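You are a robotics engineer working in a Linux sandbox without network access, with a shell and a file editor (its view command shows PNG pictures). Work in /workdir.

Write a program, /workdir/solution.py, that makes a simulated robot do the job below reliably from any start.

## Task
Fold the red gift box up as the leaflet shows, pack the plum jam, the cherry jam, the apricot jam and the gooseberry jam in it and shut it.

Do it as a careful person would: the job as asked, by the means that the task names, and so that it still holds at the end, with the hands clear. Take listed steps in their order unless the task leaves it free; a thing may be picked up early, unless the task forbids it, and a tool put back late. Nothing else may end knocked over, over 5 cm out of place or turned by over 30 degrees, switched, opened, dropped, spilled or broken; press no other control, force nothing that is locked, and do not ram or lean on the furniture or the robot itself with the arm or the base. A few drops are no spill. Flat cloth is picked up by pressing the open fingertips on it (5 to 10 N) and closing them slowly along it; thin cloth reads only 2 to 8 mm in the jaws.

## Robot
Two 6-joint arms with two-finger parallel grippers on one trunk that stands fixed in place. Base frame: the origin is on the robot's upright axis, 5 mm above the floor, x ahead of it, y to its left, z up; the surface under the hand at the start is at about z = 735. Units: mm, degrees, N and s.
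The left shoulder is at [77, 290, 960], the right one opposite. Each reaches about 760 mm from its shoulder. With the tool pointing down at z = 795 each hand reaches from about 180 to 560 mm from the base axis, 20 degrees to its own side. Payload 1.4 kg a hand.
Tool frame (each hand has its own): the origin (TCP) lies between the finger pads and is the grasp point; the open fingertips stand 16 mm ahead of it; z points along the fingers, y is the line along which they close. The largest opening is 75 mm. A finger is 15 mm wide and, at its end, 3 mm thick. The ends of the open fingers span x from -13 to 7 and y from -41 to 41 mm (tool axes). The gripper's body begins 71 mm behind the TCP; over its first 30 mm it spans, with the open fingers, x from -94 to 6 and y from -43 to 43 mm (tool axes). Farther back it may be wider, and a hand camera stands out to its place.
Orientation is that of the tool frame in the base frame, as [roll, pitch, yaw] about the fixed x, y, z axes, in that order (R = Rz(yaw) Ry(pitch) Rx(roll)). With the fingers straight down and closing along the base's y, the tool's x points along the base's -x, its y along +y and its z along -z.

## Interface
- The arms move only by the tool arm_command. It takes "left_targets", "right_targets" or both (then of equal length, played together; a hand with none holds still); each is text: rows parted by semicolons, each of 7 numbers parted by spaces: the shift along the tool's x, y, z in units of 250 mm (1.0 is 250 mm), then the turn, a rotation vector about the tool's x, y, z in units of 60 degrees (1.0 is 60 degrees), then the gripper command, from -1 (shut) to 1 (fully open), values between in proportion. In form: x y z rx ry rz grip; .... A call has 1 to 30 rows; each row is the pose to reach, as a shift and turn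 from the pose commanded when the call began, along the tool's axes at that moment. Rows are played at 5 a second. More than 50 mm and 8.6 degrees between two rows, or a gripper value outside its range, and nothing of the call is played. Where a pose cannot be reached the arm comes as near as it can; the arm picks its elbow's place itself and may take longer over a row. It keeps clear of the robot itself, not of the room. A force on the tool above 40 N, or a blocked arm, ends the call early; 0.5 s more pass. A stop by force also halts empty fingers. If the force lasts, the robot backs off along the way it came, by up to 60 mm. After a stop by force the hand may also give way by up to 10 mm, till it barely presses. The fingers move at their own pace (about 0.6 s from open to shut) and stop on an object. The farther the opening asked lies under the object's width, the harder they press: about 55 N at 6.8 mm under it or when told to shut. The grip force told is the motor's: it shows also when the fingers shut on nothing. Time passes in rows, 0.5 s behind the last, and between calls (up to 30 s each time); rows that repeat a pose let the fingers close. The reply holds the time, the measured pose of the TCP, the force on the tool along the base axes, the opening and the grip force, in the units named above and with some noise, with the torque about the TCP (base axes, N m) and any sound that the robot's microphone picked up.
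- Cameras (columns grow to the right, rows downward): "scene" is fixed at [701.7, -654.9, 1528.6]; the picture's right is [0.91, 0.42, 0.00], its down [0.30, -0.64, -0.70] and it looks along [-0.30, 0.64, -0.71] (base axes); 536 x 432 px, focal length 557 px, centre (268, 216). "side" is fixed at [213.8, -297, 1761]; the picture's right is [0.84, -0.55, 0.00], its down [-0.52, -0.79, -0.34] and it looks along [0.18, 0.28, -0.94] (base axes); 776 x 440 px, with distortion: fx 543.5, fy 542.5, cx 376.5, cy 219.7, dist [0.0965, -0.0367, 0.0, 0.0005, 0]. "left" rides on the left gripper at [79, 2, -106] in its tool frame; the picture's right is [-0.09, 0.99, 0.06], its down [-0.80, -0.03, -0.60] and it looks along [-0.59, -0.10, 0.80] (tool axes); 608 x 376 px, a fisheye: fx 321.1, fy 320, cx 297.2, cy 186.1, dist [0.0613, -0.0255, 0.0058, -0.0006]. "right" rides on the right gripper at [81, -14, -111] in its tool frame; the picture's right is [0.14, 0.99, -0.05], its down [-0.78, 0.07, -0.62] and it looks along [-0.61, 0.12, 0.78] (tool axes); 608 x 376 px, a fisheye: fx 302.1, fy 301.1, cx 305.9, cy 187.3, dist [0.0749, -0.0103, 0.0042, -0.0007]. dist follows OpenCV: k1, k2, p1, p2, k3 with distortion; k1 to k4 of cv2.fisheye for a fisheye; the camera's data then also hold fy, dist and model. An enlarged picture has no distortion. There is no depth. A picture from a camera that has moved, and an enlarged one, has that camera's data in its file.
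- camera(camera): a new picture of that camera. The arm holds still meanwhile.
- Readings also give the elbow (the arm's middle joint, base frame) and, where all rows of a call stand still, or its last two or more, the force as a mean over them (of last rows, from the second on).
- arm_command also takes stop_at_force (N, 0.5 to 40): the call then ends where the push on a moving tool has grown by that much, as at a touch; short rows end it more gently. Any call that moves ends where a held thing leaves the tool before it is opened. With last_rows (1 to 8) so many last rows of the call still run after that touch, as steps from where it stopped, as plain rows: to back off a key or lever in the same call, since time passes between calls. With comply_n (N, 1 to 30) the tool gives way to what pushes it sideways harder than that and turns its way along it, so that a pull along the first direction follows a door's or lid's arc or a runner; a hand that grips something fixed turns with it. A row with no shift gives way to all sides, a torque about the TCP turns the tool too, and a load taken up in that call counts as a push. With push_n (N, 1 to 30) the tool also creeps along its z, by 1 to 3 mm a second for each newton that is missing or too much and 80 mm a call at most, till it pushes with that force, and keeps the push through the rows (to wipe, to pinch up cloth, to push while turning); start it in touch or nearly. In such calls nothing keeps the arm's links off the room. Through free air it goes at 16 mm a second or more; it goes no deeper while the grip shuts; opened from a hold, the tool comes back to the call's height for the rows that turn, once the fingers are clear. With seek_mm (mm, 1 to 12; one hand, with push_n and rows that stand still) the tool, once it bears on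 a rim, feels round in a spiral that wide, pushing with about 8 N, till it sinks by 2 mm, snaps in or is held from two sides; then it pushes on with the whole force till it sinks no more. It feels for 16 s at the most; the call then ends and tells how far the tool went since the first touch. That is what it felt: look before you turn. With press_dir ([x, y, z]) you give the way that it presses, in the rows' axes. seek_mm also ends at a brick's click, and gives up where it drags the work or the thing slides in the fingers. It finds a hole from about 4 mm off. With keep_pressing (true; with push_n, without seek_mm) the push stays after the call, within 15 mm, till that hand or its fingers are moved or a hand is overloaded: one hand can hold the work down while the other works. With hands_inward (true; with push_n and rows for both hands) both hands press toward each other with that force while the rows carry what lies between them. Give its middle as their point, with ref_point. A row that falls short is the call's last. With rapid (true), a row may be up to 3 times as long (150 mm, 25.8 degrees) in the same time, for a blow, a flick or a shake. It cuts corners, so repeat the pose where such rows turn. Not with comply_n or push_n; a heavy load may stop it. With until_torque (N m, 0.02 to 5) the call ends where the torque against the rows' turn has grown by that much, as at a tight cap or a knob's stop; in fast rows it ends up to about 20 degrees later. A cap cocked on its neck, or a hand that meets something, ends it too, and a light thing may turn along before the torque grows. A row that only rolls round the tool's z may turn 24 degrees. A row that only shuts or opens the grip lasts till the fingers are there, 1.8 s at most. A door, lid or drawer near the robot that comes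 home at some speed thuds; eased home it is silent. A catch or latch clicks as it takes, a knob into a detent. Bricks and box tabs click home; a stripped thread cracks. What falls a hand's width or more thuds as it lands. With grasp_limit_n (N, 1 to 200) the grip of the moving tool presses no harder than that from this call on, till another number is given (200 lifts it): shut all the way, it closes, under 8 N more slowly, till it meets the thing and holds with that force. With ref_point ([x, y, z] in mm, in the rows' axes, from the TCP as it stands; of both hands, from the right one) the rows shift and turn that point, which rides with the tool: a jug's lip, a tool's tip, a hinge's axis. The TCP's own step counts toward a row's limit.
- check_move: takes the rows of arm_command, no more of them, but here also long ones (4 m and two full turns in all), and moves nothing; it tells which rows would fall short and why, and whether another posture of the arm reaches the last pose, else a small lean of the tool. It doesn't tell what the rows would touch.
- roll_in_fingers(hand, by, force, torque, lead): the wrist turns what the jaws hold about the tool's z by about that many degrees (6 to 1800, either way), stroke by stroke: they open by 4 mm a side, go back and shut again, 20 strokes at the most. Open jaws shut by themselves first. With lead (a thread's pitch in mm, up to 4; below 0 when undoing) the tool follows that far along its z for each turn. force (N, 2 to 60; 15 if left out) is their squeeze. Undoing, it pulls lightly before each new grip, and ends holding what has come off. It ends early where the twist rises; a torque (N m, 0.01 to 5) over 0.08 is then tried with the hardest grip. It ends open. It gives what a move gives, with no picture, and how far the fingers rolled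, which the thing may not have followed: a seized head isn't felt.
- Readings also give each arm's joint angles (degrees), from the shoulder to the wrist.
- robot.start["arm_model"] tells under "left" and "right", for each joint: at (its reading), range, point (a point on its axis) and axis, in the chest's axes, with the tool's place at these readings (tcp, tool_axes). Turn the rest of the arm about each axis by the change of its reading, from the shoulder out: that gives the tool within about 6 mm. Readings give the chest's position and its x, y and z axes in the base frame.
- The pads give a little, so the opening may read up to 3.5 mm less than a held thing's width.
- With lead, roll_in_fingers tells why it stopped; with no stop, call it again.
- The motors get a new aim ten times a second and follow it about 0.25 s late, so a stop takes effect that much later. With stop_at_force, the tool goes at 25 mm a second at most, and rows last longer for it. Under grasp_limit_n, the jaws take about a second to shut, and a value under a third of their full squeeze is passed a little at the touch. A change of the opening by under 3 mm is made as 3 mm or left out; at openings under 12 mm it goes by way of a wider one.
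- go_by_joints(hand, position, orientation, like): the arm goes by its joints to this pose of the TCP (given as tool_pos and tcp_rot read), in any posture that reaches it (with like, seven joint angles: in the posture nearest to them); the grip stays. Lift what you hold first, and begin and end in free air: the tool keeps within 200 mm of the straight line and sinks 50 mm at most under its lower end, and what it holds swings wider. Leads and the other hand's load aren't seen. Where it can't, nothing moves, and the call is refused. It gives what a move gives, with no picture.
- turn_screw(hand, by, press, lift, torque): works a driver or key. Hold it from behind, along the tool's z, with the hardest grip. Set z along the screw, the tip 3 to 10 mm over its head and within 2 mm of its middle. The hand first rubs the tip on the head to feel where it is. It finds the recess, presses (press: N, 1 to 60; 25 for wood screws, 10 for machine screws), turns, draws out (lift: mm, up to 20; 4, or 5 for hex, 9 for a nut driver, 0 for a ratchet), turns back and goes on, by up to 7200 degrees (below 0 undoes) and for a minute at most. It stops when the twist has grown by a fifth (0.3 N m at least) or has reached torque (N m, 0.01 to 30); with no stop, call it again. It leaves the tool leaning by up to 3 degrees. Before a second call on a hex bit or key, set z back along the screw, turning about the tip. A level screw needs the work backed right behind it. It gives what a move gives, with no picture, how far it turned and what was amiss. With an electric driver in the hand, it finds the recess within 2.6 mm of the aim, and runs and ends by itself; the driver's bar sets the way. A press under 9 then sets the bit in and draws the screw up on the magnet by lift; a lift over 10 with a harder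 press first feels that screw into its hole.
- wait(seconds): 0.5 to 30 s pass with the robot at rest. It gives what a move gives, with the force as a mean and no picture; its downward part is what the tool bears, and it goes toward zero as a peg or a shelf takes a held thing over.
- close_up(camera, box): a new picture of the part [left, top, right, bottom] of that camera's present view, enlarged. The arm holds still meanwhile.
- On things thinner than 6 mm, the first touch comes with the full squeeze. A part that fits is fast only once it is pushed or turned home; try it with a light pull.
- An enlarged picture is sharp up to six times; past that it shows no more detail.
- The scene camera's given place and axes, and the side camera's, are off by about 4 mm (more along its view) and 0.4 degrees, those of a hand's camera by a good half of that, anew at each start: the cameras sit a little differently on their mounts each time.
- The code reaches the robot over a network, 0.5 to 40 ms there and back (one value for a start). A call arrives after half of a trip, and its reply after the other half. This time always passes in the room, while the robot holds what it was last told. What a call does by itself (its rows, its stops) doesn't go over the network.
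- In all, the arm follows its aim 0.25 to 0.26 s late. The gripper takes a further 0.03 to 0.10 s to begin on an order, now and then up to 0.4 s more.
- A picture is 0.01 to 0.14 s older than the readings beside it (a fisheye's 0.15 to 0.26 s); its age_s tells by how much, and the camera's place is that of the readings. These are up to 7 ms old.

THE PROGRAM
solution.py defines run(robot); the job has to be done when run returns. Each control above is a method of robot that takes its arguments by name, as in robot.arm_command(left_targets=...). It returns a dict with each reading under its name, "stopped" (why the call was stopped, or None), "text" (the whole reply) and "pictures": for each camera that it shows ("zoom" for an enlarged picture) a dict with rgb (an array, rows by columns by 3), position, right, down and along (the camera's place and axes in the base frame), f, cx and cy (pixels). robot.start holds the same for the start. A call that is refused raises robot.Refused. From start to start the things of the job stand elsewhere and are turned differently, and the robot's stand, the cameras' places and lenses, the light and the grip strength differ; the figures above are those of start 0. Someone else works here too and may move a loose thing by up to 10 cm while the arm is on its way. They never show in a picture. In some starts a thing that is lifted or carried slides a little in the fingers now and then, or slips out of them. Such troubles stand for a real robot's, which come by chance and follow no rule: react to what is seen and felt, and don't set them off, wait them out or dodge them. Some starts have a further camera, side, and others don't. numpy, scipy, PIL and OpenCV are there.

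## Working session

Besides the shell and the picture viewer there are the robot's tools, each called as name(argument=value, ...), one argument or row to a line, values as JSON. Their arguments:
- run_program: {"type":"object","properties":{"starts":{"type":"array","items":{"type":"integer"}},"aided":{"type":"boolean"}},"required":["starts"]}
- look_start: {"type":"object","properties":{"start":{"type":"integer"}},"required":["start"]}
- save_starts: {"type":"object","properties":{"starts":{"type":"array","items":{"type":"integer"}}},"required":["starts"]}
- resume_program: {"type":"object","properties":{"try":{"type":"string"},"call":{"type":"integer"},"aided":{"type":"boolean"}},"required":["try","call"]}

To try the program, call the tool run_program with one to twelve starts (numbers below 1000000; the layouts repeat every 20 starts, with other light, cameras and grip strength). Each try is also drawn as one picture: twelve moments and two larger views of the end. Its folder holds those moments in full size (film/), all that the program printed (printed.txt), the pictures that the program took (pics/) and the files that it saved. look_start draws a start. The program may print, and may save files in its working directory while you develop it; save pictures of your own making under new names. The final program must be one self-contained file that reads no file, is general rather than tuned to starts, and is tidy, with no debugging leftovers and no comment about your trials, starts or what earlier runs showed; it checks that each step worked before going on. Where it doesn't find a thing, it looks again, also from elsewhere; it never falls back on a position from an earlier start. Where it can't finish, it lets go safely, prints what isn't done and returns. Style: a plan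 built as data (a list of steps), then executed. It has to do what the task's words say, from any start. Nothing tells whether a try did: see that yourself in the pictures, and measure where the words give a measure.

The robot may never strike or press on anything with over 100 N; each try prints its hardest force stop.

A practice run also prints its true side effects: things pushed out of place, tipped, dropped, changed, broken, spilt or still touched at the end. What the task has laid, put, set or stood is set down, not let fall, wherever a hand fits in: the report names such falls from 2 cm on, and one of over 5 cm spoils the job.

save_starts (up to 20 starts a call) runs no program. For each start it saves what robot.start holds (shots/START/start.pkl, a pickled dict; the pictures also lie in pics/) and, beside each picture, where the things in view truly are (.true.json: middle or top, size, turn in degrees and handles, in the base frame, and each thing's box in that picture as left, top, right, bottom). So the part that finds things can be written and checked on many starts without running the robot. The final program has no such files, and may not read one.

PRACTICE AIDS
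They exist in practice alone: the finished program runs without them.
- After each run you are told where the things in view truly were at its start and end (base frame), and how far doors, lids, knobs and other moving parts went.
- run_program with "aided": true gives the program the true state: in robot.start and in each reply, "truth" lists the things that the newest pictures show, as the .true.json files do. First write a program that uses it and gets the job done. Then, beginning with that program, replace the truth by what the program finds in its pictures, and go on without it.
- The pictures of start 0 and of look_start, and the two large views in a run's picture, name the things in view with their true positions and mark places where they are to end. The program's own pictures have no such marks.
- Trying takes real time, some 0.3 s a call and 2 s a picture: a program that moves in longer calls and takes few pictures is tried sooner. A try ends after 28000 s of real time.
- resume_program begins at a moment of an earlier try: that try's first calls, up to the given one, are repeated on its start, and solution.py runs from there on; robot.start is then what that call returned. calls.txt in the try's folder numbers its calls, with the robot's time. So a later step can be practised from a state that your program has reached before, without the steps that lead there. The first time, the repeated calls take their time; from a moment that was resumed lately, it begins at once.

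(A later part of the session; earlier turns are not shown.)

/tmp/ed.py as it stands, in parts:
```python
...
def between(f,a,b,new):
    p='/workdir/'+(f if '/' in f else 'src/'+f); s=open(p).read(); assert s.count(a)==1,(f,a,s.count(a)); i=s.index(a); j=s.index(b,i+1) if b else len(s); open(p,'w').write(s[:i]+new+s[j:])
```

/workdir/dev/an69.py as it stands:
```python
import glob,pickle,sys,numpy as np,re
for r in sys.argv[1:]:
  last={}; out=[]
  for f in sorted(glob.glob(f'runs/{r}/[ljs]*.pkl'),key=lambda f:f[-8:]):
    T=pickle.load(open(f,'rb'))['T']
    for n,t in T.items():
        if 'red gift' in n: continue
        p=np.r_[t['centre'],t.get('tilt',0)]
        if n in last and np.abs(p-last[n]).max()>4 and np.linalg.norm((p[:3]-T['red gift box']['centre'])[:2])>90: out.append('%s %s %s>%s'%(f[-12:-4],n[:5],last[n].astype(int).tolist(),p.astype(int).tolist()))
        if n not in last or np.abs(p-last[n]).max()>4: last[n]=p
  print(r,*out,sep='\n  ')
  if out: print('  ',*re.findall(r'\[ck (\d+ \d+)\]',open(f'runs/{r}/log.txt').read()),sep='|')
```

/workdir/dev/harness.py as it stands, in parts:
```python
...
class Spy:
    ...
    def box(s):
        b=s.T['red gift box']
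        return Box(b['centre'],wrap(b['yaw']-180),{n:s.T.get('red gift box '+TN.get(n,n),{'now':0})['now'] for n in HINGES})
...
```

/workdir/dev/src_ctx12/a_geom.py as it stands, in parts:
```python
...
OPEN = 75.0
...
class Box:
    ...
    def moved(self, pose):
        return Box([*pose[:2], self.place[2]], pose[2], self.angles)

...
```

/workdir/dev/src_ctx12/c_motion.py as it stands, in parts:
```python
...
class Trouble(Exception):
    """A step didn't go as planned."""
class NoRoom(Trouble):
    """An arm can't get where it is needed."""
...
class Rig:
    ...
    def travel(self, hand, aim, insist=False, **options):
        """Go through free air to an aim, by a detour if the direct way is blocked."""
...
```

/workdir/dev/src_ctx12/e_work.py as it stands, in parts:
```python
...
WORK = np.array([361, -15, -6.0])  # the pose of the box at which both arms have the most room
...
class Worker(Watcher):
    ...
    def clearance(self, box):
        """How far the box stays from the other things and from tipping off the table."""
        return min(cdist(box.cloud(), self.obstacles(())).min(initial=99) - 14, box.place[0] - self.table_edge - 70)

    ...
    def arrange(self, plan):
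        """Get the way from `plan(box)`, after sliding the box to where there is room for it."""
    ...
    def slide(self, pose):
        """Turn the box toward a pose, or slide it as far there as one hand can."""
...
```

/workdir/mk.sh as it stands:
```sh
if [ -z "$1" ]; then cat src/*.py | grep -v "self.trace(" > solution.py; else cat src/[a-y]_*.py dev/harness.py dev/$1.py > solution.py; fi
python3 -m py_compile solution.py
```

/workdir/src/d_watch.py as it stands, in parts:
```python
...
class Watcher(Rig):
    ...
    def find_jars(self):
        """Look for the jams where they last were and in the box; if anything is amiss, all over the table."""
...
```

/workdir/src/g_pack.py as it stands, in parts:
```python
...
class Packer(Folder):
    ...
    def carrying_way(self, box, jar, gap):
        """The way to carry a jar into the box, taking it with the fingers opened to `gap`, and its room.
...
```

```bash
cd /workdir && cut -c1-420 runs/092_start1011/log.txt; cut -c1-200 runs/091_start1008/log.txt | grep -v '^$' | head -40
```

```text
== 9 roll the front wall over till it locks
: box=353,-60,8 front=52 top=20 inner=27 LS=82 LFE=81 LBE=83 RS=82 RFE=82 RBE=84 l(-46,122,78 g50)|: front=81 top=22 inner=28 LS=80 LFE=88 RS=80 RFE=88 l(-42,61,84 g50)|: front=91 top=36 inner=51 LFE=96 RFE=96 l(-42,77,29 g47)|: box=353,-61,8 front=90 top=28 inner=80 LS=81 LFE=93 RS=81 RFE=93 l(-42,78,32 g37)|: front=91 top=23 inner=100 LS=83 LFE=92 RS=83 RFE=92 l(-42,76,38 g24)|: top=24 inner=108 LS=84 LFE=91 RS=84 

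look front=52 top=20 inner=65 LS=82 LFE=82 RFE=83 s 0.86 p0.4/-0.1 inner-10 
:  l(-47,106,72 g50)|: front=67 top=21 inner=70 LS=81 LFE=84 RS=83 RFE=85 l(-42,56,72 g50)|: front=84 top=22 inner=82 LS=82 LFE=100 RFE=88 l(-42,81,25 g47)|: front=90 top=27 inner=97 LS=85 LFE=91 RFE=92 l(-41,77,24 g36)|: front=89 top=33 inner=110 LFE=90 RS=85 RFE=90 l(-42,77,27 g24)|: front=90 top=43 inner=116 LS=86 RS=86 l(-42,76,28 g17)|: top=52 inner=122 LS=88 RS=88 l(-42,73,30 g10)|: top=54 inner=121 l(73,75,68 
13: top=88 inner=92 LS=89 RS=89 l(71,77,55 g13)|
look front=89 top=89 inner=90 s 0.96 p1.4/-0.1 
cpu 6 [ck 752 9]
== 17 pack the cherry jam
spot right [ 6.1  1.4 -2.5] down: box=363,21,-4 front=89 top=88 inner=92 back=39 lid=24 flap=55 LS=89 LFE=90 LBE=99 LW=99 RS=90 RFE=90 RBE=88 RW=99 r(149,-123,4 g42)|
look  s 0.90 p2.0/-0.3 RBE+9 
jars 9 a[0, 1, 0] c[1, 1, -1] g[3, 0, -2] p[-1, 2, 3]
pack the cherry jam: the jar isn't where it was
look  s 0.89 p2.1/-0.3 RBE+9 
jars 12 a[1, 3, -1] g[3, 0, -3] c[-1, 1, 1] p[-1, 1, -1]
slide [377. -95.  -6.]: |: box=371,-14,-5 front=90 top=87 inner=93 l(-5,73,27 g9)|: box=377,-52,-5 back=40 l(-4,72,28 g9)|: box=383,-92,-5 back=41 l(-4,73,27 g9)|
look top=86 lid=23 s 0.91 p2.1/-0.4 RBE+9 
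pack the cherry jam: the jar isn't where it was
look  s 0.91 p2.2/-0.3 RBE+9 
jars 13 a[1, 1, -1] g[4, 0, -3] p[-1, -1, -1]
pack the cherry jam: not all of the jams are in sight
pack the cherry jam: the cherry jam isn't in sight
look  s 0.91 p2.1/-0.3 RBE+9 
jars 13 a[1, 2, -1] g[7, -2, -5] p[1, -1, -2]
pack the cherry jam: not all of the jams are in sight
pack the cherry jam: the cherry jam isn't in sight
look  s 0.93 p2.2/-0.3 RBE+9 
jars 13 a[0, 1, 0] g[5, -3, -4] p[1, 0, -1]
pack the cherry jam: not all of the jams are in sight
pack the cherry jam: the cherry jam isn't in sight
look  s 0.93 p2.0/-0.3 RBE+9 
jars 13 a[1, 1, -1] g[2, -1, -2] p[0, -1, -1]
pack the cherry jam: not all of the jams are in sight
pack the cherry jam: the cherry jam isn't in sight
look  s 0.91 p2.2/-0.3 RBE+9 
jars 13 a[1, 1, -1] g[6, -3, -4] p[0, -1, -1]
pack the cherry jam: not all of the jams are in sight
pack the cherry jam: the cherry jam isn't in sight
look  s 0.91 p2.1/-0.3 RBE+9 
jars 13 a[1, 1, -1] g[5, -2, -3] p[-1, 0, -1]
pack the cherry jam: not all of the jams are in sight
pack the cherry jam: the cherry jam isn't in sight
look  s 0.92 p2.1/-0.3 RBE+9 
jars 13 a[1, 1, -1] g[4, -2, -3] p[0, -1, -2]
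pack the cherry jam: not all of the jams are in sight
cpu 148 [ck 1502 17]
FAILED 17 pack the cherry jam
```

```bash
cd /workdir && python3 dev/an69.py 091_start1008; ls runs/091_start1008/*.pkl | head -12 | tr '\n' ' '
```

```text
091_start1008
  look1040 cherr [613, -22, 768, 0]>[500, -129, 760, 0]
  spot1070 cherr [500, -129, 760, 0]>[408, -149, 760, 0]
  look1141 cherr [408, -149, 760, 0]>[413, -235, 760, 0]
  |1502 17
runs/091_start1008/ck1502.pkl runs/091_start1008/jars1067.pkl runs/091_start1008/jars1119.pkl runs/091_start1008/jars1196.pkl runs/091_start1008/jars1247.pkl runs/091_start1008/jars1298.pkl runs/091_start1008/jars1349.pkl runs/091_start1008/jars1400.pkl runs/091_start1008/jars1451.pkl runs/091_start1008/jars1502.pkl runs/091_start1008/look1040.pkl runs/091_start1008/look1083.pkl 
```

```bash
cd /workdir && python3 - <<'E'
exec(open('/workdir/ed.py').read())
between('src/g_pack.py','    def pack(self, name):','        self.travel(hand, above, grasp_limit_n=200)','''    def fetching_way(self, name, jar):
        """The way to carry a jar, after sliding the box away from it if need be."""
        def plan(box):
            points = self.things.pop(name)
            found = self.carrying_way(box, jar, OPEN)
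            self.things[name] = points
            return found

        if self.cargo.pop(name, None) is None:
            way = self.arrange(plan)
            del self.things[name]
        elif not (way := self.carrying_way(self.world.box, jar, self.jar_size[0] + 10)[1]):
            raise NoRoom("the fingers can't get round the jar where it fell")
        return way

    def pack(self, name):
        """Carry a jar into the box, or to where it is easier to take; if it can't be set down there, put it back."""
        if self.berth:  # the folding is over, and the fingers have to go between the jars
            self.berth = 0
            self.find_jars()
        if name not in self.jars:  # the open lid may hide it
            aside = self.world.box.pose + 70 * Y
            if aside[1] < WORK[1] + 180 and self.clearance(self.world.box.moved(aside)) > -7 and not self.lost:
                self.slide(aside)
            raise Trouble("the jar isn't in sight")
        jar = self.jars.pop(name)
        hand, (above, _, pick), (*_, place), *_ = self.fetching_way(name, jar)
''')
E
sh mk.sh x24
```

```text
(no output)
```

resume_program(
  try="090_start1008",
  call=1009,
  aided=true,
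)

```text
start 1008: the program ran to its end; ended at 2711 s after 464 calls; force stops 0; side effects: none; picture: runs/093_start1008/film.png
truly, at the start (base frame, mm): red gift box middle [399.0, -92.0, 742.0], turned 175.0 degrees; plum jam middle [629.0, -99.0, 768.0], turned -72.0 degrees; red gift box inside top [399.0, -93.0, 743.0], turned 175.0 degrees; cherry jam middle [613.0, -22.0, 768.0], turned 74.0 degrees; apricot jam middle [638.0, 81.0, 768.0], turned -4.0 degrees; gooseberry jam middle [634.0, -171.0, 768.0], turned -20.0 degrees; red gift box back wall middle [390.0, -194.0, 742.0], turned to -0.0 degrees (shut 90.0, open 0.0); red gift box right back ear middle [274.0, -183.0, 742.0], turned to 0.0 degrees (shut 90.0, open 0.0); red gift box right lid wing middle [275.0, -284.0, 742.0], turned to 0.0 degrees (shut 90.0, open 0.0); red gift box lid middle [382.0, -290.0, 742.0], turned to 0.0 degrees (shut 90.0, open 0.0); red gift box right side middle [282.0, -81.0, 742.0], turned to 0.0 degrees (shut 90.0, open 0.0); red gift box left back ear middle [507.0, -203.0, 742.0], turned to 0.0 degrees (shut 90.0, open 0.0); red gift box lid flap middle [374.0, -382.0, 742.0], turned to 0.0 degrees (shut 90.0, open 0.0); red gift box left lid wing middle [488.0, -303.0, 742.0], turned to 0.0 degrees (shut 90.0, open 0.0); red gift box left side middle [516.0, -102.0, 742.0], turned to 0.0 degrees (shut 90.0, open 0.0); red gift box front wall middle [408.0, 10.0, 742.0], turned to -0.0 degrees (shut 90.0, open 0.0)
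truly, at the end (base frame, mm): red gift box middle [364.0, -20.0, 742.0], turned 174.0 degrees; plum jam middle [314.0, -58.0, 763.0], turned -45.0 degrees; red gift box inside top [363.0, -22.0, 743.0], turned 174.0 degrees; cherry jam middle [388.0, -57.0, 763.0], turned -47.0 degrees; apricot jam middle [325.0, 16.0, 763.0], turned -75.0 degrees; gooseberry jam middle [388.0, -11.0, 763.0], turned 40.0 degrees; red gift box back wall middle [355.0, -98.0, 768.0], turned to 87.5 degrees (shut 90.0, open 0.0); red gift box right back ear middle [293.0, -87.0, 768.0], turned to 89.4 degrees (shut 90.0, open 0.0); red gift box left back ear middle [418.0, -100.0, 768.0], turned to 89.4 degrees (shut 90.0, open 0.0); red gift box wall top middle [372.0, 53.0, 793.0], turned to 84.4 degrees (shut 90.0, open 0.0); red gift box front wall middle [372.0, 56.0, 768.0], turned to 89.5 degrees (shut 90.0, open 0.0); red gift box inner wall middle [371.0, 49.0, 768.0], turned to 94.8 degrees (shut 90.0, open 0.0); red gift box lid flap middle [371.0, 44.0, 773.0], turned to 87.8 degrees (shut 90.0, open 0.0); red gift box lid middle [363.0, -28.0, 794.0], turned to 91.8 degrees (shut 90.0, open 0.0)
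truly, parts that move: red gift box back wall turns from 90 (shut) to 0 (open) degrees: -0 at the start, -0 to 90.8 on the way, 87.5 at the end; red gift box right back ear turns from 90 (shut) to 0 (open) degrees: 0 at the start, 0 to 97.9 on the way, 89.4 at the end; red gift box right lid wing turns from 90 (shut) to 0 (open) degrees: 0 at the start, 0 to 99.2 on the way, 98.7 at the end; red gift box lid turns from 90 (shut) to 0 (open) degrees: 0 at the start, 0 to 91.8 on the way, 91.8 at the end; red gift box right side turns from 90 (shut) to 0 (open) degrees: 0 at the start, 0 to 89.6 on the way, 89.4 at the end; red gift box left back ear turns from 90 (shut) to 0 (open) degrees: 0 at the start, 0 to 99.4 on the way, 89.4 at the end; red gift box lid flap turns from 90 (shut) to 0 (open) degrees: 0 at the start, 0 to 105.7 on the way, 87.8 at the end; red gift box left lid wing turns from 90 (shut) to 0 (open) degrees: 0 at the start, 0 to 99.3 on the way, 98.8 at the end
True 03:57:15 617s []
```

```bash
cd /workdir && cut -c1-200 runs/093_start1008/log.txt | grep -v '^$' | head -50; python3 dev/an69.py 093_start1008
```

```text
== 17 pack the cherry jam
spot right [ 6.4  0.8 -2.5] down: box=363,21,-4 front=89 top=88 inner=92 back=39 lid=24 flap=55 LS=89 LFE=90 LBE=99 LW=99 RS=90 RFE=90 RBE=88 RW=99 r(148,-124,3 g42)|
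look  s 0.89 p2.1/-0.2 RBE+9 
jars 9 a[1, 2, -1] c[0, 1, -1] g[4, 1, -3] p[-3, 2, 2]
pack the cherry jam: the jar isn't where it was
look  s 0.90 p2.4/-0.3 RBE+9 
jars 12 a[1, 2, 0] g[4, -1, -4] p[-1, 1, 0] c[-2, 0, -1]
slide [361. 105.   0.]: |: box=364,47,-3 front=90 top=87 inner=93 back=38 lid=23 l(-4,74,28 g9)|: box=364,73,-2 inner=94 l(-5,75,28 g9)|: box=365,101,-1 l(-6,75,28 g9)|
look top=86 s 0.93 p3.0/0.3 RBE+9 
spot right [ 0.2 -0.7 -0.9] down:  r(82,-240,7 g42)|
look  s 0.91 p2.7/0.3 RBE+9 
jars 7 a[2, 1, -2] g[3, 1, -4] p[-2, 1, 2] c[0, -1, 2]
spot right [ 2.6 -2.6  1.5] down: box=365,101,0 lid=24 r(22,-31,8 g43)|
look  s 0.92 p2.7/-0.5 RBE+9 
jars 6 a[2, 0, -1] g[5, -2, -6] p[-2, 0, 2] c[-2, 1, 0]
cpu 53 [ck 1251 17]
== 18 pack the apricot jam
slide [361. -15.  -6.]: |: box=365,66,-2 top=85 inner=95 back=37 lid=23 l(-5,73,28 g9)|: box=364,28,-4 l(-4,73,28 g9)|: box=364,-11,-6 l(-4,72,28 g9)|
look top=84 s 0.90 p1.7/0.4 RBE+9 
spot left [ 3.7  3.3 -1.1] down:  l(133,144,3 g42)|
look  s 0.91 p1.6/0.5 RBE+9 
jars 8 a[1, 1, -1] g[6, -1, -5] p[-2, 1, 1] c[-2, 1, 0]
spot left [ 1.2  2.1 -0.9] down:  l(-43,26,3 g43)|
look  s 0.91 p1.5/0.4 RBE+9 
jars 6 a[-2, 2, 2] g[5, 0, -4] p[-1, 1, 3] c[-1, 0, 0]
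cpu 15 [ck 1386 18]
== 19 pack the gooseberry jam
spot right [ 8.5 -0.7 -4.3] down:  r(30,27,5 g42)|
look box=365,-11,-6 s 0.91 p2.1/0.4 RBE+9 
jars 4 g[-1, 2, -4] a[0, 1, 1] p[-1, 0, 1] c[-2, -1, 1]
cpu 5 [ck 1434 19]
== 20 shut the lid
:  r(-3,-195,30 g74)|: back=63 lid=27 r(-4,-130,29 g74)|: back=90 lid=28 RBE=90 r(-3,-77,32 g74)|: back=91 lid=40 RBE=98 r(-1,-76,39 g75)|: top=85 lid=55 r(-2,-76,40 g74)|: lid=58 r(-2,-19,87 g75)|: t
look box=364,-20,-6 s 0.86 p1.4/-0.2 flap+26 LBE+10 LW-32 RBE+8 RW-16 
cpu 3 [ck 1473 20]
093_start1008
  look1045 cherr [613, -22, 768, 0]>[500, -129, 760, 0]
  spot1075 cherr [500, -129, 760, 0]>[408, -149, 760, 0]
  look1179 cherr [408, -149, 760, 0]>[448, -150, 760, 0]
  look1309 apric [639, 81, 768, 0]>[500, 122, 760, 0]
  |1251 17|1386 18|1434 19|1473 20
```

```bash
cd /workdir && sh mk.sh && wc solution.py && grep -n "trace\|pickle\|open(" solution.py; awk 'length>120' solution.py; python3 -m pyflakes solution.py 2>&1 | head; sed -n 1,60p solution.py
```

```text
  2059  13161 105085 solution.py
python3.13: No module named pyflakes
"""Fold the gift box up, pack the four jams in it and shut it.

Lengths are in mm, angles in degrees and forces in N. The box frame has its origin in the
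middle of the box's floor; u points to the left side, v to the front wall and z up.
"""
import itertools
import re
from collections import namedtuple
from contextlib import contextmanager, suppress
from functools import cached_property, partial
from operator import itemgetter, methodcaller as do

import cv2
import numpy as np
from scipy.ndimage import map_coordinates
from scipy.optimize import linear_sum_assignment
from scipy.spatial import ConvexHull
from scipy.spatial.distance import cdist
from scipy.spatial.transform import Rotation

# ---------------------------------------------------------------- geometry

X, Y, Z = np.eye(3)
NONE = np.zeros(3)
DOWN = np.diag([-1.0, 1.0, -1.0])
HANDS = ("left", "right")
first = itemgetter(0)


def sind(angle):
    return np.sin(np.radians(angle))


def cosd(angle):
    return np.cos(np.radians(angle))


def atan2d(y, x):
    return np.degrees(np.arctan2(y, x))


def wrap(angle):
    return (angle + 180) % 360 - 180


def norm(vectors):
    return np.linalg.norm(vectors, axis=-1)


def unit(vectors):
    return vectors / (norm(vectors)[..., None] + 1e-12)


def turn(axis, angle):
    return cv2.Rodrigues(np.asarray(axis, float) * np.radians(angle))[0]


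def rotvec(rotation):
    return Rotation.from_matrix(rotation).as_rotvec(degrees=True)
```

run_program(
  starts=[2001,2002,2004,2005,2006,2008,2011,2016,2017,2018],
)

```text
start 2001: the program ran to its end; ended at 736 s after 428 calls; force stops 0; side effects: none; picture: runs/094_start2001/film.png
truly, at the start (base frame, mm): red gift box middle [309.0, -135.0, 738.0], turned -174.0 degrees; plum jam middle [514.0, -102.0, 764.0], turned -155.0 degrees; red gift box inside top [309.0, -137.0, 739.0], turned -174.0 degrees; cherry jam middle [527.0, -22.0, 764.0], turned 135.0 degrees; apricot jam middle [500.0, -177.0, 764.0], turned 175.0 degrees; gooseberry jam middle [527.0, 50.0, 764.0], turned -23.0 degrees; red gift box back wall middle [320.0, -237.0, 738.0], turned to -0.0 degrees (shut 90.0, open 0.0); red gift box inner wall middle [292.0, 23.0, 738.0], turned to -0.0 degrees (shut 90.0, open 0.0); red gift box wall top middle [295.0, -5.0, 738.0], turned to -0.0 degrees (shut 90.0, open 0.0); red gift box left back ear middle [437.0, -224.0, 738.0], turned to 0.0 degrees (shut 90.0, open 0.0); red gift box left side middle [426.0, -123.0, 738.0], turned to 0.0 degrees (shut 90.0, open 0.0); red gift box front wall middle [298.0, -34.0, 738.0], turned to -0.0 degrees (shut 90.0, open 0.0); red gift box lid middle [331.0, -333.0, 738.0], turned to 0.0 degrees (shut 90.0, open 0.0); red gift box left front ear middle [414.0, -21.0, 738.0], turned to -0.0 degrees (shut 90.0, open 0.0); red gift box right back ear middle [204.0, -249.0, 738.0], turned to 0.0 degrees (shut 90.0, open 0.0); red gift box left lid wing middle [437.0, -325.0, 738.0], turned to 0.0 degrees (shut 90.0, open 0.0)
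truly, at the end (base frame, mm): red gift box middle [320.0, 43.0, 738.0], turned 171.0 degrees; plum jam middle [516.0, -103.0, 764.0], turned -155.0 degrees; red gift box inside top [320.0, 41.0, 740.0], turned 171.0 degrees; cherry jam middle [530.0, -24.0, 764.0], turned 135.0 degrees; apricot jam middle [501.0, -179.0, 764.0], turned 174.0 degrees; gooseberry jam middle [546.0, 32.0, 764.0], turned -21.0 degrees; red gift box lid flap middle [272.0, -245.0, 738.0], turned to 0.0 degrees (shut 90.0, open 0.0); red gift box inner wall middle [347.0, 201.0, 738.0], turned to -0.0 degrees (shut 90.0, open 0.0); red gift box wall top middle [342.0, 173.0, 738.0], turned to -0.0 degrees (shut 90.0, open 0.0); red gift box right front ear middle [222.0, 164.0, 738.0], turned to 0.1 degrees (shut 90.0, open 0.0); red gift box left lid wing middle [392.0, -174.0, 738.0], turned to 0.1 degrees (shut 90.0, open 0.0); red gift box lid middle [288.0, -153.0, 738.0], turned to -0.2 degrees (shut 90.0, open 0.0); red gift box front wall middle [337.0, 144.0, 738.0], turned to 0.2 degrees (shut 90.0, open 0.0); red gift box left front ear middle [433.0, 128.0, 763.0], turned to 0.0 degrees (shut 90.0, open 0.0); red gift box right lid wing middle [182.0, -139.0, 738.0], turned to 0.0 degrees (shut 90.0, open 0.0); red gift box left back ear middle [400.0, -73.0, 763.0], turned to 0.0 degrees (shut 90.0, open 0.0)
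truly, parts that move: red gift box back wall turns from 90 (shut) to 0 (open) degrees: -0 at the start, -0 to 0.1 on the way, 0.1 at the end; red gift box inner wall turns from 90 (shut) to 0 (open) degrees: -0 at the start, -0 to -0 on the way, -0 at the end; red gift box wall top turns from 90 (shut) to 0 (open) degrees: -0 at the start, -0 to -0 on the way, -0 at the end; red gift box left back ear turns from 90 (shut) to 0 (open) degrees: 0 at the start, -8.1 to 0.1 on the way, 0 at the end; red gift box left side turns from 90 (shut) to 0 (open) degrees: 0 at the start, 0 to 138.6 on the way, 76.3 at the end; red gift box front wall turns from 90 (shut) to 0 (open) degrees: -0 at the start, -0 to 0.2 on the way, 0.2 at the end; red gift box lid turns from 90 (shut) to 0 (open) degrees: 0 at the start, -0.2 to 0 on the way, -0.2 at the end; red gift box left front ear turns from 90 (shut) to 0 (open) degrees: -0 at the start, -8.2 to -0 on the way, 0 at the end
Not done: raise the left side; raise the right side; fold the left front ear in; fold the right front ear in; fold the left back ear in; fold the right back ear in; raise the front wall; roll the front wall over till it locks; crease the left back ear; crease the right back ear; raise the back wall; fold the left wing in; fold the right wing in; fold the flap in; pack the plum jam; pack the cherry jam; pack the apricot jam; pack the gooseberry jam; shut the lid

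start 2002: the program ran to its end; ended at 2531 s after 1449 calls; force stops 0; side effects: none; picture: runs/094_start2002/film.png
truly, at the start (base frame, mm): red gift box middle [430.0, -27.0, 746.0], turned 171.0 degrees; plum jam middle [665.0, 123.0, 774.0], turned -128.0 degrees; red gift box inside top [430.0, -28.0, 748.0], turned 171.0 degrees; cherry jam middle [643.0, 38.0, 774.0], turned 130.0 degrees; apricot jam middle [658.0, -33.0, 774.0], turned -27.0 degrees; gooseberry jam middle [662.0, -141.0, 774.0], turned 88.0 degrees; red gift box right front ear middle [331.0, 93.0, 746.0], turned to -0.0 degrees (shut 90.0, open 0.0); red gift box lid middle [399.0, -224.0, 746.0], turned to 0.0 degrees (shut 90.0, open 0.0); red gift box back wall middle [414.0, -128.0, 746.0], turned to -0.0 degrees (shut 90.0, open 0.0); red gift box right lid wing middle [293.0, -210.0, 746.0], turned to 0.0 degrees (shut 90.0, open 0.0); red gift box right back ear middle [299.0, -109.0, 746.0], turned to 0.0 degrees (shut 90.0, open 0.0); red gift box right side middle [314.0, -9.0, 746.0], turned to 0.0 degrees (shut 90.0, open 0.0); red gift box wall top middle [451.0, 103.0, 746.0], turned to -0.0 degrees (shut 90.0, open 0.0); red gift box inner wall middle [455.0, 131.0, 746.0], turned to -0.0 degrees (shut 90.0, open 0.0); red gift box lid flap middle [385.0, -315.0, 746.0], turned to 0.0 degrees (shut 90.0, open 0.0); red gift box front wall middle [446.0, 74.0, 746.0], turned to -0.0 degrees (shut 90.0, open 0.0)
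truly, at the end (base frame, mm): red gift box middle [389.0, -17.0, 746.0], turned 173.0 degrees; plum jam middle [352.0, -37.0, 769.0], turned 112.0 degrees; red gift box inside top [389.0, -18.0, 748.0], turned 173.0 degrees; cherry jam middle [412.0, -46.0, 769.0], turned 127.0 degrees; apricot jam middle [350.0, 11.0, 769.0], turned 57.0 degrees; gooseberry jam middle [420.0, 0.0, 769.0], turned -172.0 degrees; red gift box back wall middle [380.0, -94.0, 772.0], turned to 87.6 degrees (shut 90.0, open 0.0); red gift box right back ear middle [317.0, -82.0, 772.0], turned to 90.1 degrees (shut 90.0, open 0.0); red gift box left back ear middle [443.0, -97.0, 772.0], turned to 90.0 degrees (shut 90.0, open 0.0); red gift box right front ear middle [336.0, 64.0, 772.0], turned to 89.6 degrees (shut 90.0, open 0.0); red gift box wall top middle [398.0, 56.0, 797.0], turned to 86.4 degrees (shut 90.0, open 0.0); red gift box front wall middle [398.0, 60.0, 772.0], turned to 89.4 degrees (shut 90.0, open 0.0); red gift box inner wall middle [397.0, 53.0, 772.0], turned to 92.8 degrees (shut 90.0, open 0.0); red gift box lid flap middle [397.0, 48.0, 777.0], turned to 87.8 degrees (shut 90.0, open 0.0)
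truly, parts that move: red gift box right front ear turns from 90 (shut) to 0 (open) degrees: -0 at the start, -20.5 to 136.5 on the way, 89.6 at the end; red gift box lid turns from 90 (shut) to 0 (open) degrees: 0 at the start, -1.4 to 91.9 on the way, 91.8 at the end; red gift box back wall turns from 90 (shut) to 0 (open) degrees: -0 at the start, -0.4 to 90.8 on the way, 87.6 at the end; red gift box right lid wing turns from 90 (shut) to 0 (open) degrees: 0 at the start, 0 to 172 on the way, 99 at the end; red gift box right back ear turns from 90 (shut) to 0 (open) degrees: 0 at the start, -20.4 to 172 on the way, 90.1 at the end; red gift box right side turns from 90 (shut) to 0 (open) degrees: 0 at the start, 0 to 143.4 on the way, 89.6 at the end; red gift box wall top turns from 90 (shut) to 0 (open) degrees: -0 at the start, -9.2 to 88.2 on the way, 86.4 at the end; red gift box inner wall turns from 90 (shut) to 0 (open) degrees: -0 at the start, -0 to 128.9 on the way, 92.8 at the end
roll the front wall over till it locks: the creases are still too stiff
The box is folded, packed and shut.

start 2004: the program ran to its end; ended at 2206 s after 1227 calls; force stops 0; side effects: none; picture: runs/094_start2004/film.png
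truly, at the start (base frame, mm): red gift box middle [304.0, 98.0, 734.0], turned 158.0 degrees; plum jam middle [554.0, -39.0, 761.0], turned 113.0 degrees; red gift box inside top [303.0, 96.0, 735.0], turned 158.0 degrees; cherry jam middle [523.0, -123.0, 761.0], turned 69.0 degrees; apricot jam middle [557.0, 64.0, 761.0], turned 156.0 degrees; gooseberry jam middle [544.0, 160.0, 761.0], turned -65.0 degrees; red gift box wall top middle [353.0, 219.0, 734.0], turned to -0.0 degrees (shut 90.0, open 0.0); red gift box front wall middle [342.0, 192.0, 734.0], turned to -0.0 degrees (shut 90.0, open 0.0); red gift box inner wall middle [364.0, 245.0, 734.0], turned to -0.0 degrees (shut 90.0, open 0.0); red gift box right front ear middle [234.0, 237.0, 734.0], turned to -0.0 degrees (shut 90.0, open 0.0); red gift box left front ear middle [451.0, 148.0, 734.0], turned to -0.0 degrees (shut 90.0, open 0.0); red gift box right side middle [195.0, 142.0, 734.0], turned to 0.0 degrees (shut 90.0, open 0.0); red gift box left side middle [412.0, 53.0, 734.0], turned to -0.0 degrees (shut 90.0, open 0.0); red gift box back wall middle [265.0, 3.0, 734.0], turned to -0.0 degrees (shut 90.0, open 0.0); red gift box right back ear middle [157.0, 48.0, 734.0], turned to 0.0 degrees (shut 90.0, open 0.0); red gift box left back ear middle [374.0, -41.0, 734.0], turned to 0.0 degrees (shut 90.0, open 0.0)
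truly, at the end (base frame, mm): red gift box middle [369.0, -18.0, 734.0], turned 176.0 degrees; plum jam middle [331.0, -50.0, 757.0], turned 142.0 degrees; red gift box inside top [369.0, -19.0, 735.0], turned 176.0 degrees; cherry jam middle [401.0, -53.0, 757.0], turned -140.0 degrees; apricot jam middle [331.0, 14.0, 757.0], turned 110.0 degrees; gooseberry jam middle [401.0, 9.0, 757.0], turned -148.0 degrees; red gift box back wall middle [363.0, -95.0, 760.0], turned to 87.5 degrees (shut 90.0, open 0.0); red gift box right back ear middle [300.0, -86.0, 760.0], turned to 89.4 degrees (shut 90.0, open 0.0); red gift box left back ear middle [427.0, -96.0, 760.0], turned to 89.4 degrees (shut 90.0, open 0.0); red gift box wall top middle [375.0, 56.0, 785.0], turned to 88.5 degrees (shut 90.0, open 0.0); red gift box right front ear middle [312.0, 60.0, 760.0], turned to 89.6 degrees (shut 90.0, open 0.0); red gift box front wall middle [375.0, 59.0, 760.0], turned to 89.4 degrees (shut 90.0, open 0.0); red gift box inner wall middle [374.0, 52.0, 760.0], turned to 90.7 degrees (shut 90.0, open 0.0); red gift box lid flap middle [374.0, 47.0, 767.0], turned to 88.2 degrees (shut 90.0, open 0.0)
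truly, parts that move: red gift box wall top turns from 90 (shut) to 0 (open) degrees: -0 at the start, -0.1 to 89.4 on the way, 88.5 at the end; red gift box front wall turns from 90 (shut) to 0 (open) degrees: -0 at the start, -1.7 to 92.2 on the way, 89.4 at the end; red gift box inner wall turns from 90 (shut) to 0 (open) degrees: -0 at the start, -0.1 to 122 on the way, 90.7 at the end; red gift box right front ear turns from 90 (shut) to 0 (open) degrees: -0 at the start, -14.3 to 136.8 on the way, 89.6 at the end; red gift box left front ear turns from 90 (shut) to 0 (open) degrees: -0 at the start, -9.2 to 142 on the way, 89.6 at the end; red gift box right side turns from 90 (shut) to 0 (open) degrees: 0 at the start, 0 to 141.5 on the way, 89.3 at the end; red gift box left side turns from 90 (shut) to 0 (open) degrees: -0 at the start, -0 to 139 on the way, 89.2 at the end; red gift box back wall turns from 90 (shut) to 0 (open) degrees: -0 at the start, -0.8 to 90.8 on the way, 87.5 at the end
The box is folded, packed and shut.

start 2005: the program ran to its end; ended at 2400 s after 1343 calls; force stops 0; side effects: none; picture: runs/094_start2005/film.png
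truly, at the start (base frame, mm): red gift box middle [335.0, -51.0, 740.0], turned -171.0 degrees; plum jam middle [555.0, -185.0, 765.0], turned -77.0 degrees; red gift box inside top [336.0, -53.0, 741.0], turned -171.0 degrees; cherry jam middle [538.0, -4.0, 765.0], turned 11.0 degrees; apricot jam middle [529.0, 65.0, 765.0], turned -166.0 degrees; gooseberry jam middle [531.0, -124.0, 765.0], turned -52.0 degrees; red gift box wall top middle [314.0, 78.0, 740.0], turned to -0.0 degrees (shut 90.0, open 0.0); red gift box inner wall middle [309.0, 106.0, 740.0], turned to -0.0 degrees (shut 90.0, open 0.0); red gift box back wall middle [352.0, -152.0, 740.0], turned to -0.0 degrees (shut 90.0, open 0.0); red gift box front wall middle [319.0, 50.0, 740.0], turned to -0.0 degrees (shut 90.0, open 0.0); red gift box lid middle [368.0, -248.0, 740.0], turned to 0.0 degrees (shut 90.0, open 0.0); red gift box right back ear middle [237.0, -171.0, 740.0], turned to 0.0 degrees (shut 90.0, open 0.0); red gift box left front ear middle [434.0, 69.0, 740.0], turned to -0.0 degrees (shut 90.0, open 0.0); red gift box right lid wing middle [264.0, -268.0, 740.0], turned to 0.0 degrees (shut 90.0, open 0.0); red gift box right front ear middle [203.0, 31.0, 740.0], turned to -0.0 degrees (shut 90.0, open 0.0); red gift box left back ear middle [468.0, -132.0, 740.0], turned to 0.0 degrees (shut 90.0, open 0.0)
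truly, at the end (base frame, mm): red gift box middle [370.0, 52.0, 740.0], turned 176.0 degrees; plum jam middle [330.0, 20.0, 760.0], turned -25.0 degrees; red gift box inside top [370.0, 50.0, 741.0], turned 176.0 degrees; cherry jam middle [391.0, 32.0, 760.0], turned -40.0 degrees; apricot jam middle [334.0, 84.0, 760.0], turned 114.0 degrees; gooseberry jam middle [402.0, 75.0, 760.0], turned -24.0 degrees; red gift box wall top middle [375.0, 125.0, 791.0], turned to 87.8 degrees (shut 90.0, open 0.0); red gift box right front ear middle [313.0, 129.0, 766.0], turned to 89.6 degrees (shut 90.0, open 0.0); red gift box front wall middle [375.0, 129.0, 765.0], turned to 89.4 degrees (shut 90.0, open 0.0); red gift box inner wall middle [375.0, 121.0, 766.0], turned to 91.4 degrees (shut 90.0, open 0.0); red gift box lid flap middle [374.0, 117.0, 767.0], turned to 86.2 degrees (shut 90.0, open 0.0); red gift box left front ear middle [437.0, 121.0, 765.0], turned to 89.6 degrees (shut 90.0, open 0.0); red gift box right side middle [279.0, 58.0, 765.0], turned to 89.5 degrees (shut 90.0, open 0.0); red gift box right lid wing middle [286.0, 53.0, 770.0], turned to 98.4 degrees (shut 90.0, open 0.0); red gift box lid middle [370.0, 45.0, 789.0], turned to 93.5 degrees (shut 90.0, open 0.0)
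truly, parts that move: red gift box wall top turns from 90 (shut) to 0 (open) degrees: -0 at the start, -0.3 to 89.9 on the way, 87.8 at the end; red gift box inner wall turns from 90 (shut) to 0 (open) degrees: -0 at the start, -0 to 120.9 on the way, 91.4 at the end; red gift box back wall turns from 90 (shut) to 0 (open) degrees: -0 at the start, -1.1 to 90.8 on the way, 87.7 at the end; red gift box front wall turns from 90 (shut) to 0 (open) degrees: -0 at the start, -1.1 to 92.7 on the way, 89.4 at the end; red gift box lid turns from 90 (shut) to 0 (open) degrees: 0 at the start, -0.1 to 93.5 on the way, 93.5 at the end; red gift box right back ear turns from 90 (shut) to 0 (open) degrees: 0 at the start, -17 to 172 on the way, 89.8 at the end; red gift box left front ear turns from 90 (shut) to 0 (open) degrees: -0 at the start, -12 to 134 on the way, 89.6 at the end; red gift box right lid wing turns from 90 (shut) to 0 (open) degrees: 0 at the start, 0 to 172 on the way, 98.4 at the end
raise the left side: the right arm stopped: stopped in row 1 (right hand): the arm was blocked (hand on something outside); the commanded pose is now the measured one
roll the front wall over till it locks: the creases are still too stiff
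The box is folded, packed and shut.

start 2006: the program ran to its end; ended at 2250 s after 1260 calls; force stops 0; side effects: none; picture: runs/094_start2006/film.png
truly, at the start (base frame, mm): red gift box middle [398.0, -44.0, 736.0], turned -175.0 degrees; plum jam middle [649.0, -51.0, 763.0], turned 121.0 degrees; red gift box inside top [398.0, -46.0, 737.0], turned -175.0 degrees; cherry jam middle [618.0, -156.0, 763.0], turned 19.0 degrees; apricot jam middle [601.0, -302.0, 763.0], turned 127.0 degrees; gooseberry jam middle [616.0, -222.0, 763.0], turned 8.0 degrees; red gift box right lid wing middle [309.0, -255.0, 736.0], turned to 0.0 degrees (shut 90.0, open 0.0); red gift box right back ear middle [290.0, -155.0, 736.0], turned to 0.0 degrees (shut 90.0, open 0.0); red gift box lid middle [415.0, -242.0, 736.0], turned to 0.0 degrees (shut 90.0, open 0.0); red gift box back wall middle [406.0, -146.0, 736.0], turned to -0.0 degrees (shut 90.0, open 0.0); red gift box lid flap middle [422.0, -335.0, 736.0], turned to 0.0 degrees (shut 90.0, open 0.0); red gift box right side middle [281.0, -54.0, 736.0], turned to 0.0 degrees (shut 90.0, open 0.0); red gift box left lid wing middle [521.0, -237.0, 736.0], turned to 0.0 degrees (shut 90.0, open 0.0); red gift box left back ear middle [523.0, -135.0, 736.0], turned to 0.0 degrees (shut 90.0, open 0.0); red gift box left side middle [514.0, -34.0, 736.0], turned to 0.0 degrees (shut 90.0, open 0.0); red gift box right front ear middle [272.0, 48.0, 736.0], turned to -0.0 degrees (shut 90.0, open 0.0)
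truly, at the end (base frame, mm): red gift box middle [367.0, 16.0, 736.0], turned 175.0 degrees; plum jam middle [327.0, -18.0, 758.0], turned 178.0 degrees; red gift box inside top [367.0, 14.0, 737.0], turned 175.0 degrees; cherry jam middle [396.0, -23.0, 758.0], turned 105.0 degrees; apricot jam middle [326.0, 33.0, 758.0], turned -136.0 degrees; gooseberry jam middle [393.0, 30.0, 758.0], turned 45.0 degrees; red gift box wall top middle [373.0, 89.0, 787.0], turned to 87.6 degrees (shut 90.0, open 0.0); red gift box right front ear middle [311.0, 94.0, 762.0], turned to 89.6 degrees (shut 90.0, open 0.0); red gift box front wall middle [373.0, 92.0, 762.0], turned to 89.4 degrees (shut 90.0, open 0.0); red gift box inner wall middle [373.0, 85.0, 762.0], turned to 91.6 degrees (shut 90.0, open 0.0); red gift box lid flap middle [372.0, 82.0, 766.0], turned to 89.0 degrees (shut 90.0, open 0.0); red gift box left front ear middle [435.0, 84.0, 762.0], turned to 89.6 degrees (shut 90.0, open 0.0); red gift box back wall middle [361.0, -61.0, 762.0], turned to 89.1 degrees (shut 90.0, open 0.0); red gift box right back ear middle [298.0, -52.0, 762.0], turned to 89.5 degrees (shut 90.0, open 0.0); red gift box left back ear middle [424.0, -63.0, 762.0], turned to 89.5 degrees (shut 90.0, open 0.0)
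truly, parts that move: red gift box right lid wing turns from 90 (shut) to 0 (open) degrees: 0 at the start, 0 to 172 on the way, 99.1 at the end; red gift box right back ear turns from 90 (shut) to 0 (open) degrees: 0 at the start, -18.2 to 172 on the way, 89.5 at the end; red gift box lid turns from 90 (shut) to 0 (open) degrees: 0 at the start, -0.1 to 91 on the way, 91 at the end; red gift box back wall turns from 90 (shut) to 0 (open) degrees: -0 at the start, -2.2 to 90.8 on the way, 89.1 at the end; red gift box lid flap turns from 90 (shut) to 0 (open) degrees: 0 at the start, 0 to 122.6 on the way, 89 at the end; red gift box right side turns from 90 (shut) to 0 (open) degrees: 0 at the start, 0 to 142.7 on the way, 89.4 at the end; red gift box left lid wing turns from 90 (shut) to 0 (open) degrees: 0 at the start, 0 to 172 on the way, 98.6 at the end; red gift box left back ear turns from 90 (shut) to 0 (open) degrees: 0 at the start, -16.5 to 172 on the way, 89.5 at the end
roll the front wall over till it locks: the creases are still too stiff
The box is folded, packed and shut.

start 2008: the program ran to its end; ended at 2388 s after 1325 calls; force stops 0; side effects: none; picture: runs/094_start2008/film.png
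truly, at the start (base frame, mm): red gift box middle [399.0, -92.0, 742.0], turned 175.0 degrees; plum jam middle [629.0, -99.0, 768.0], turned -72.0 degrees; red gift box inside top [399.0, -93.0, 743.0], turned 175.0 degrees; cherry jam middle [613.0, -22.0, 768.0], turned 74.0 degrees; apricot jam middle [638.0, 81.0, 768.0], turned -4.0 degrees; gooseberry jam middle [634.0, -171.0, 768.0], turned -20.0 degrees; red gift box back wall middle [390.0, -194.0, 742.0], turned to -0.0 degrees (shut 90.0, open 0.0); red gift box right back ear middle [274.0, -183.0, 742.0], turned to 0.0 degrees (shut 90.0, open 0.0); red gift box lid middle [382.0, -290.0, 742.0], turned to 0.0 degrees (shut 90.0, open 0.0); red gift box right lid wing middle [275.0, -284.0, 742.0], turned to 0.0 degrees (shut 90.0, open 0.0); red gift box right side middle [282.0, -81.0, 742.0], turned to 0.0 degrees (shut 90.0, open 0.0); red gift box right front ear middle [292.0, 21.0, 742.0], turned to -0.0 degrees (shut 90.0, open 0.0); red gift box left back ear middle [507.0, -203.0, 742.0], turned to 0.0 degrees (shut 90.0, open 0.0); red gift box left lid wing middle [488.0, -303.0, 742.0], turned to 0.0 degrees (shut 90.0, open 0.0); red gift box lid flap middle [374.0, -382.0, 742.0], turned to 0.0 degrees (shut 90.0, open 0.0); red gift box wall top middle [411.0, 39.0, 742.0], turned to -0.0 degrees (shut 90.0, open 0.0)
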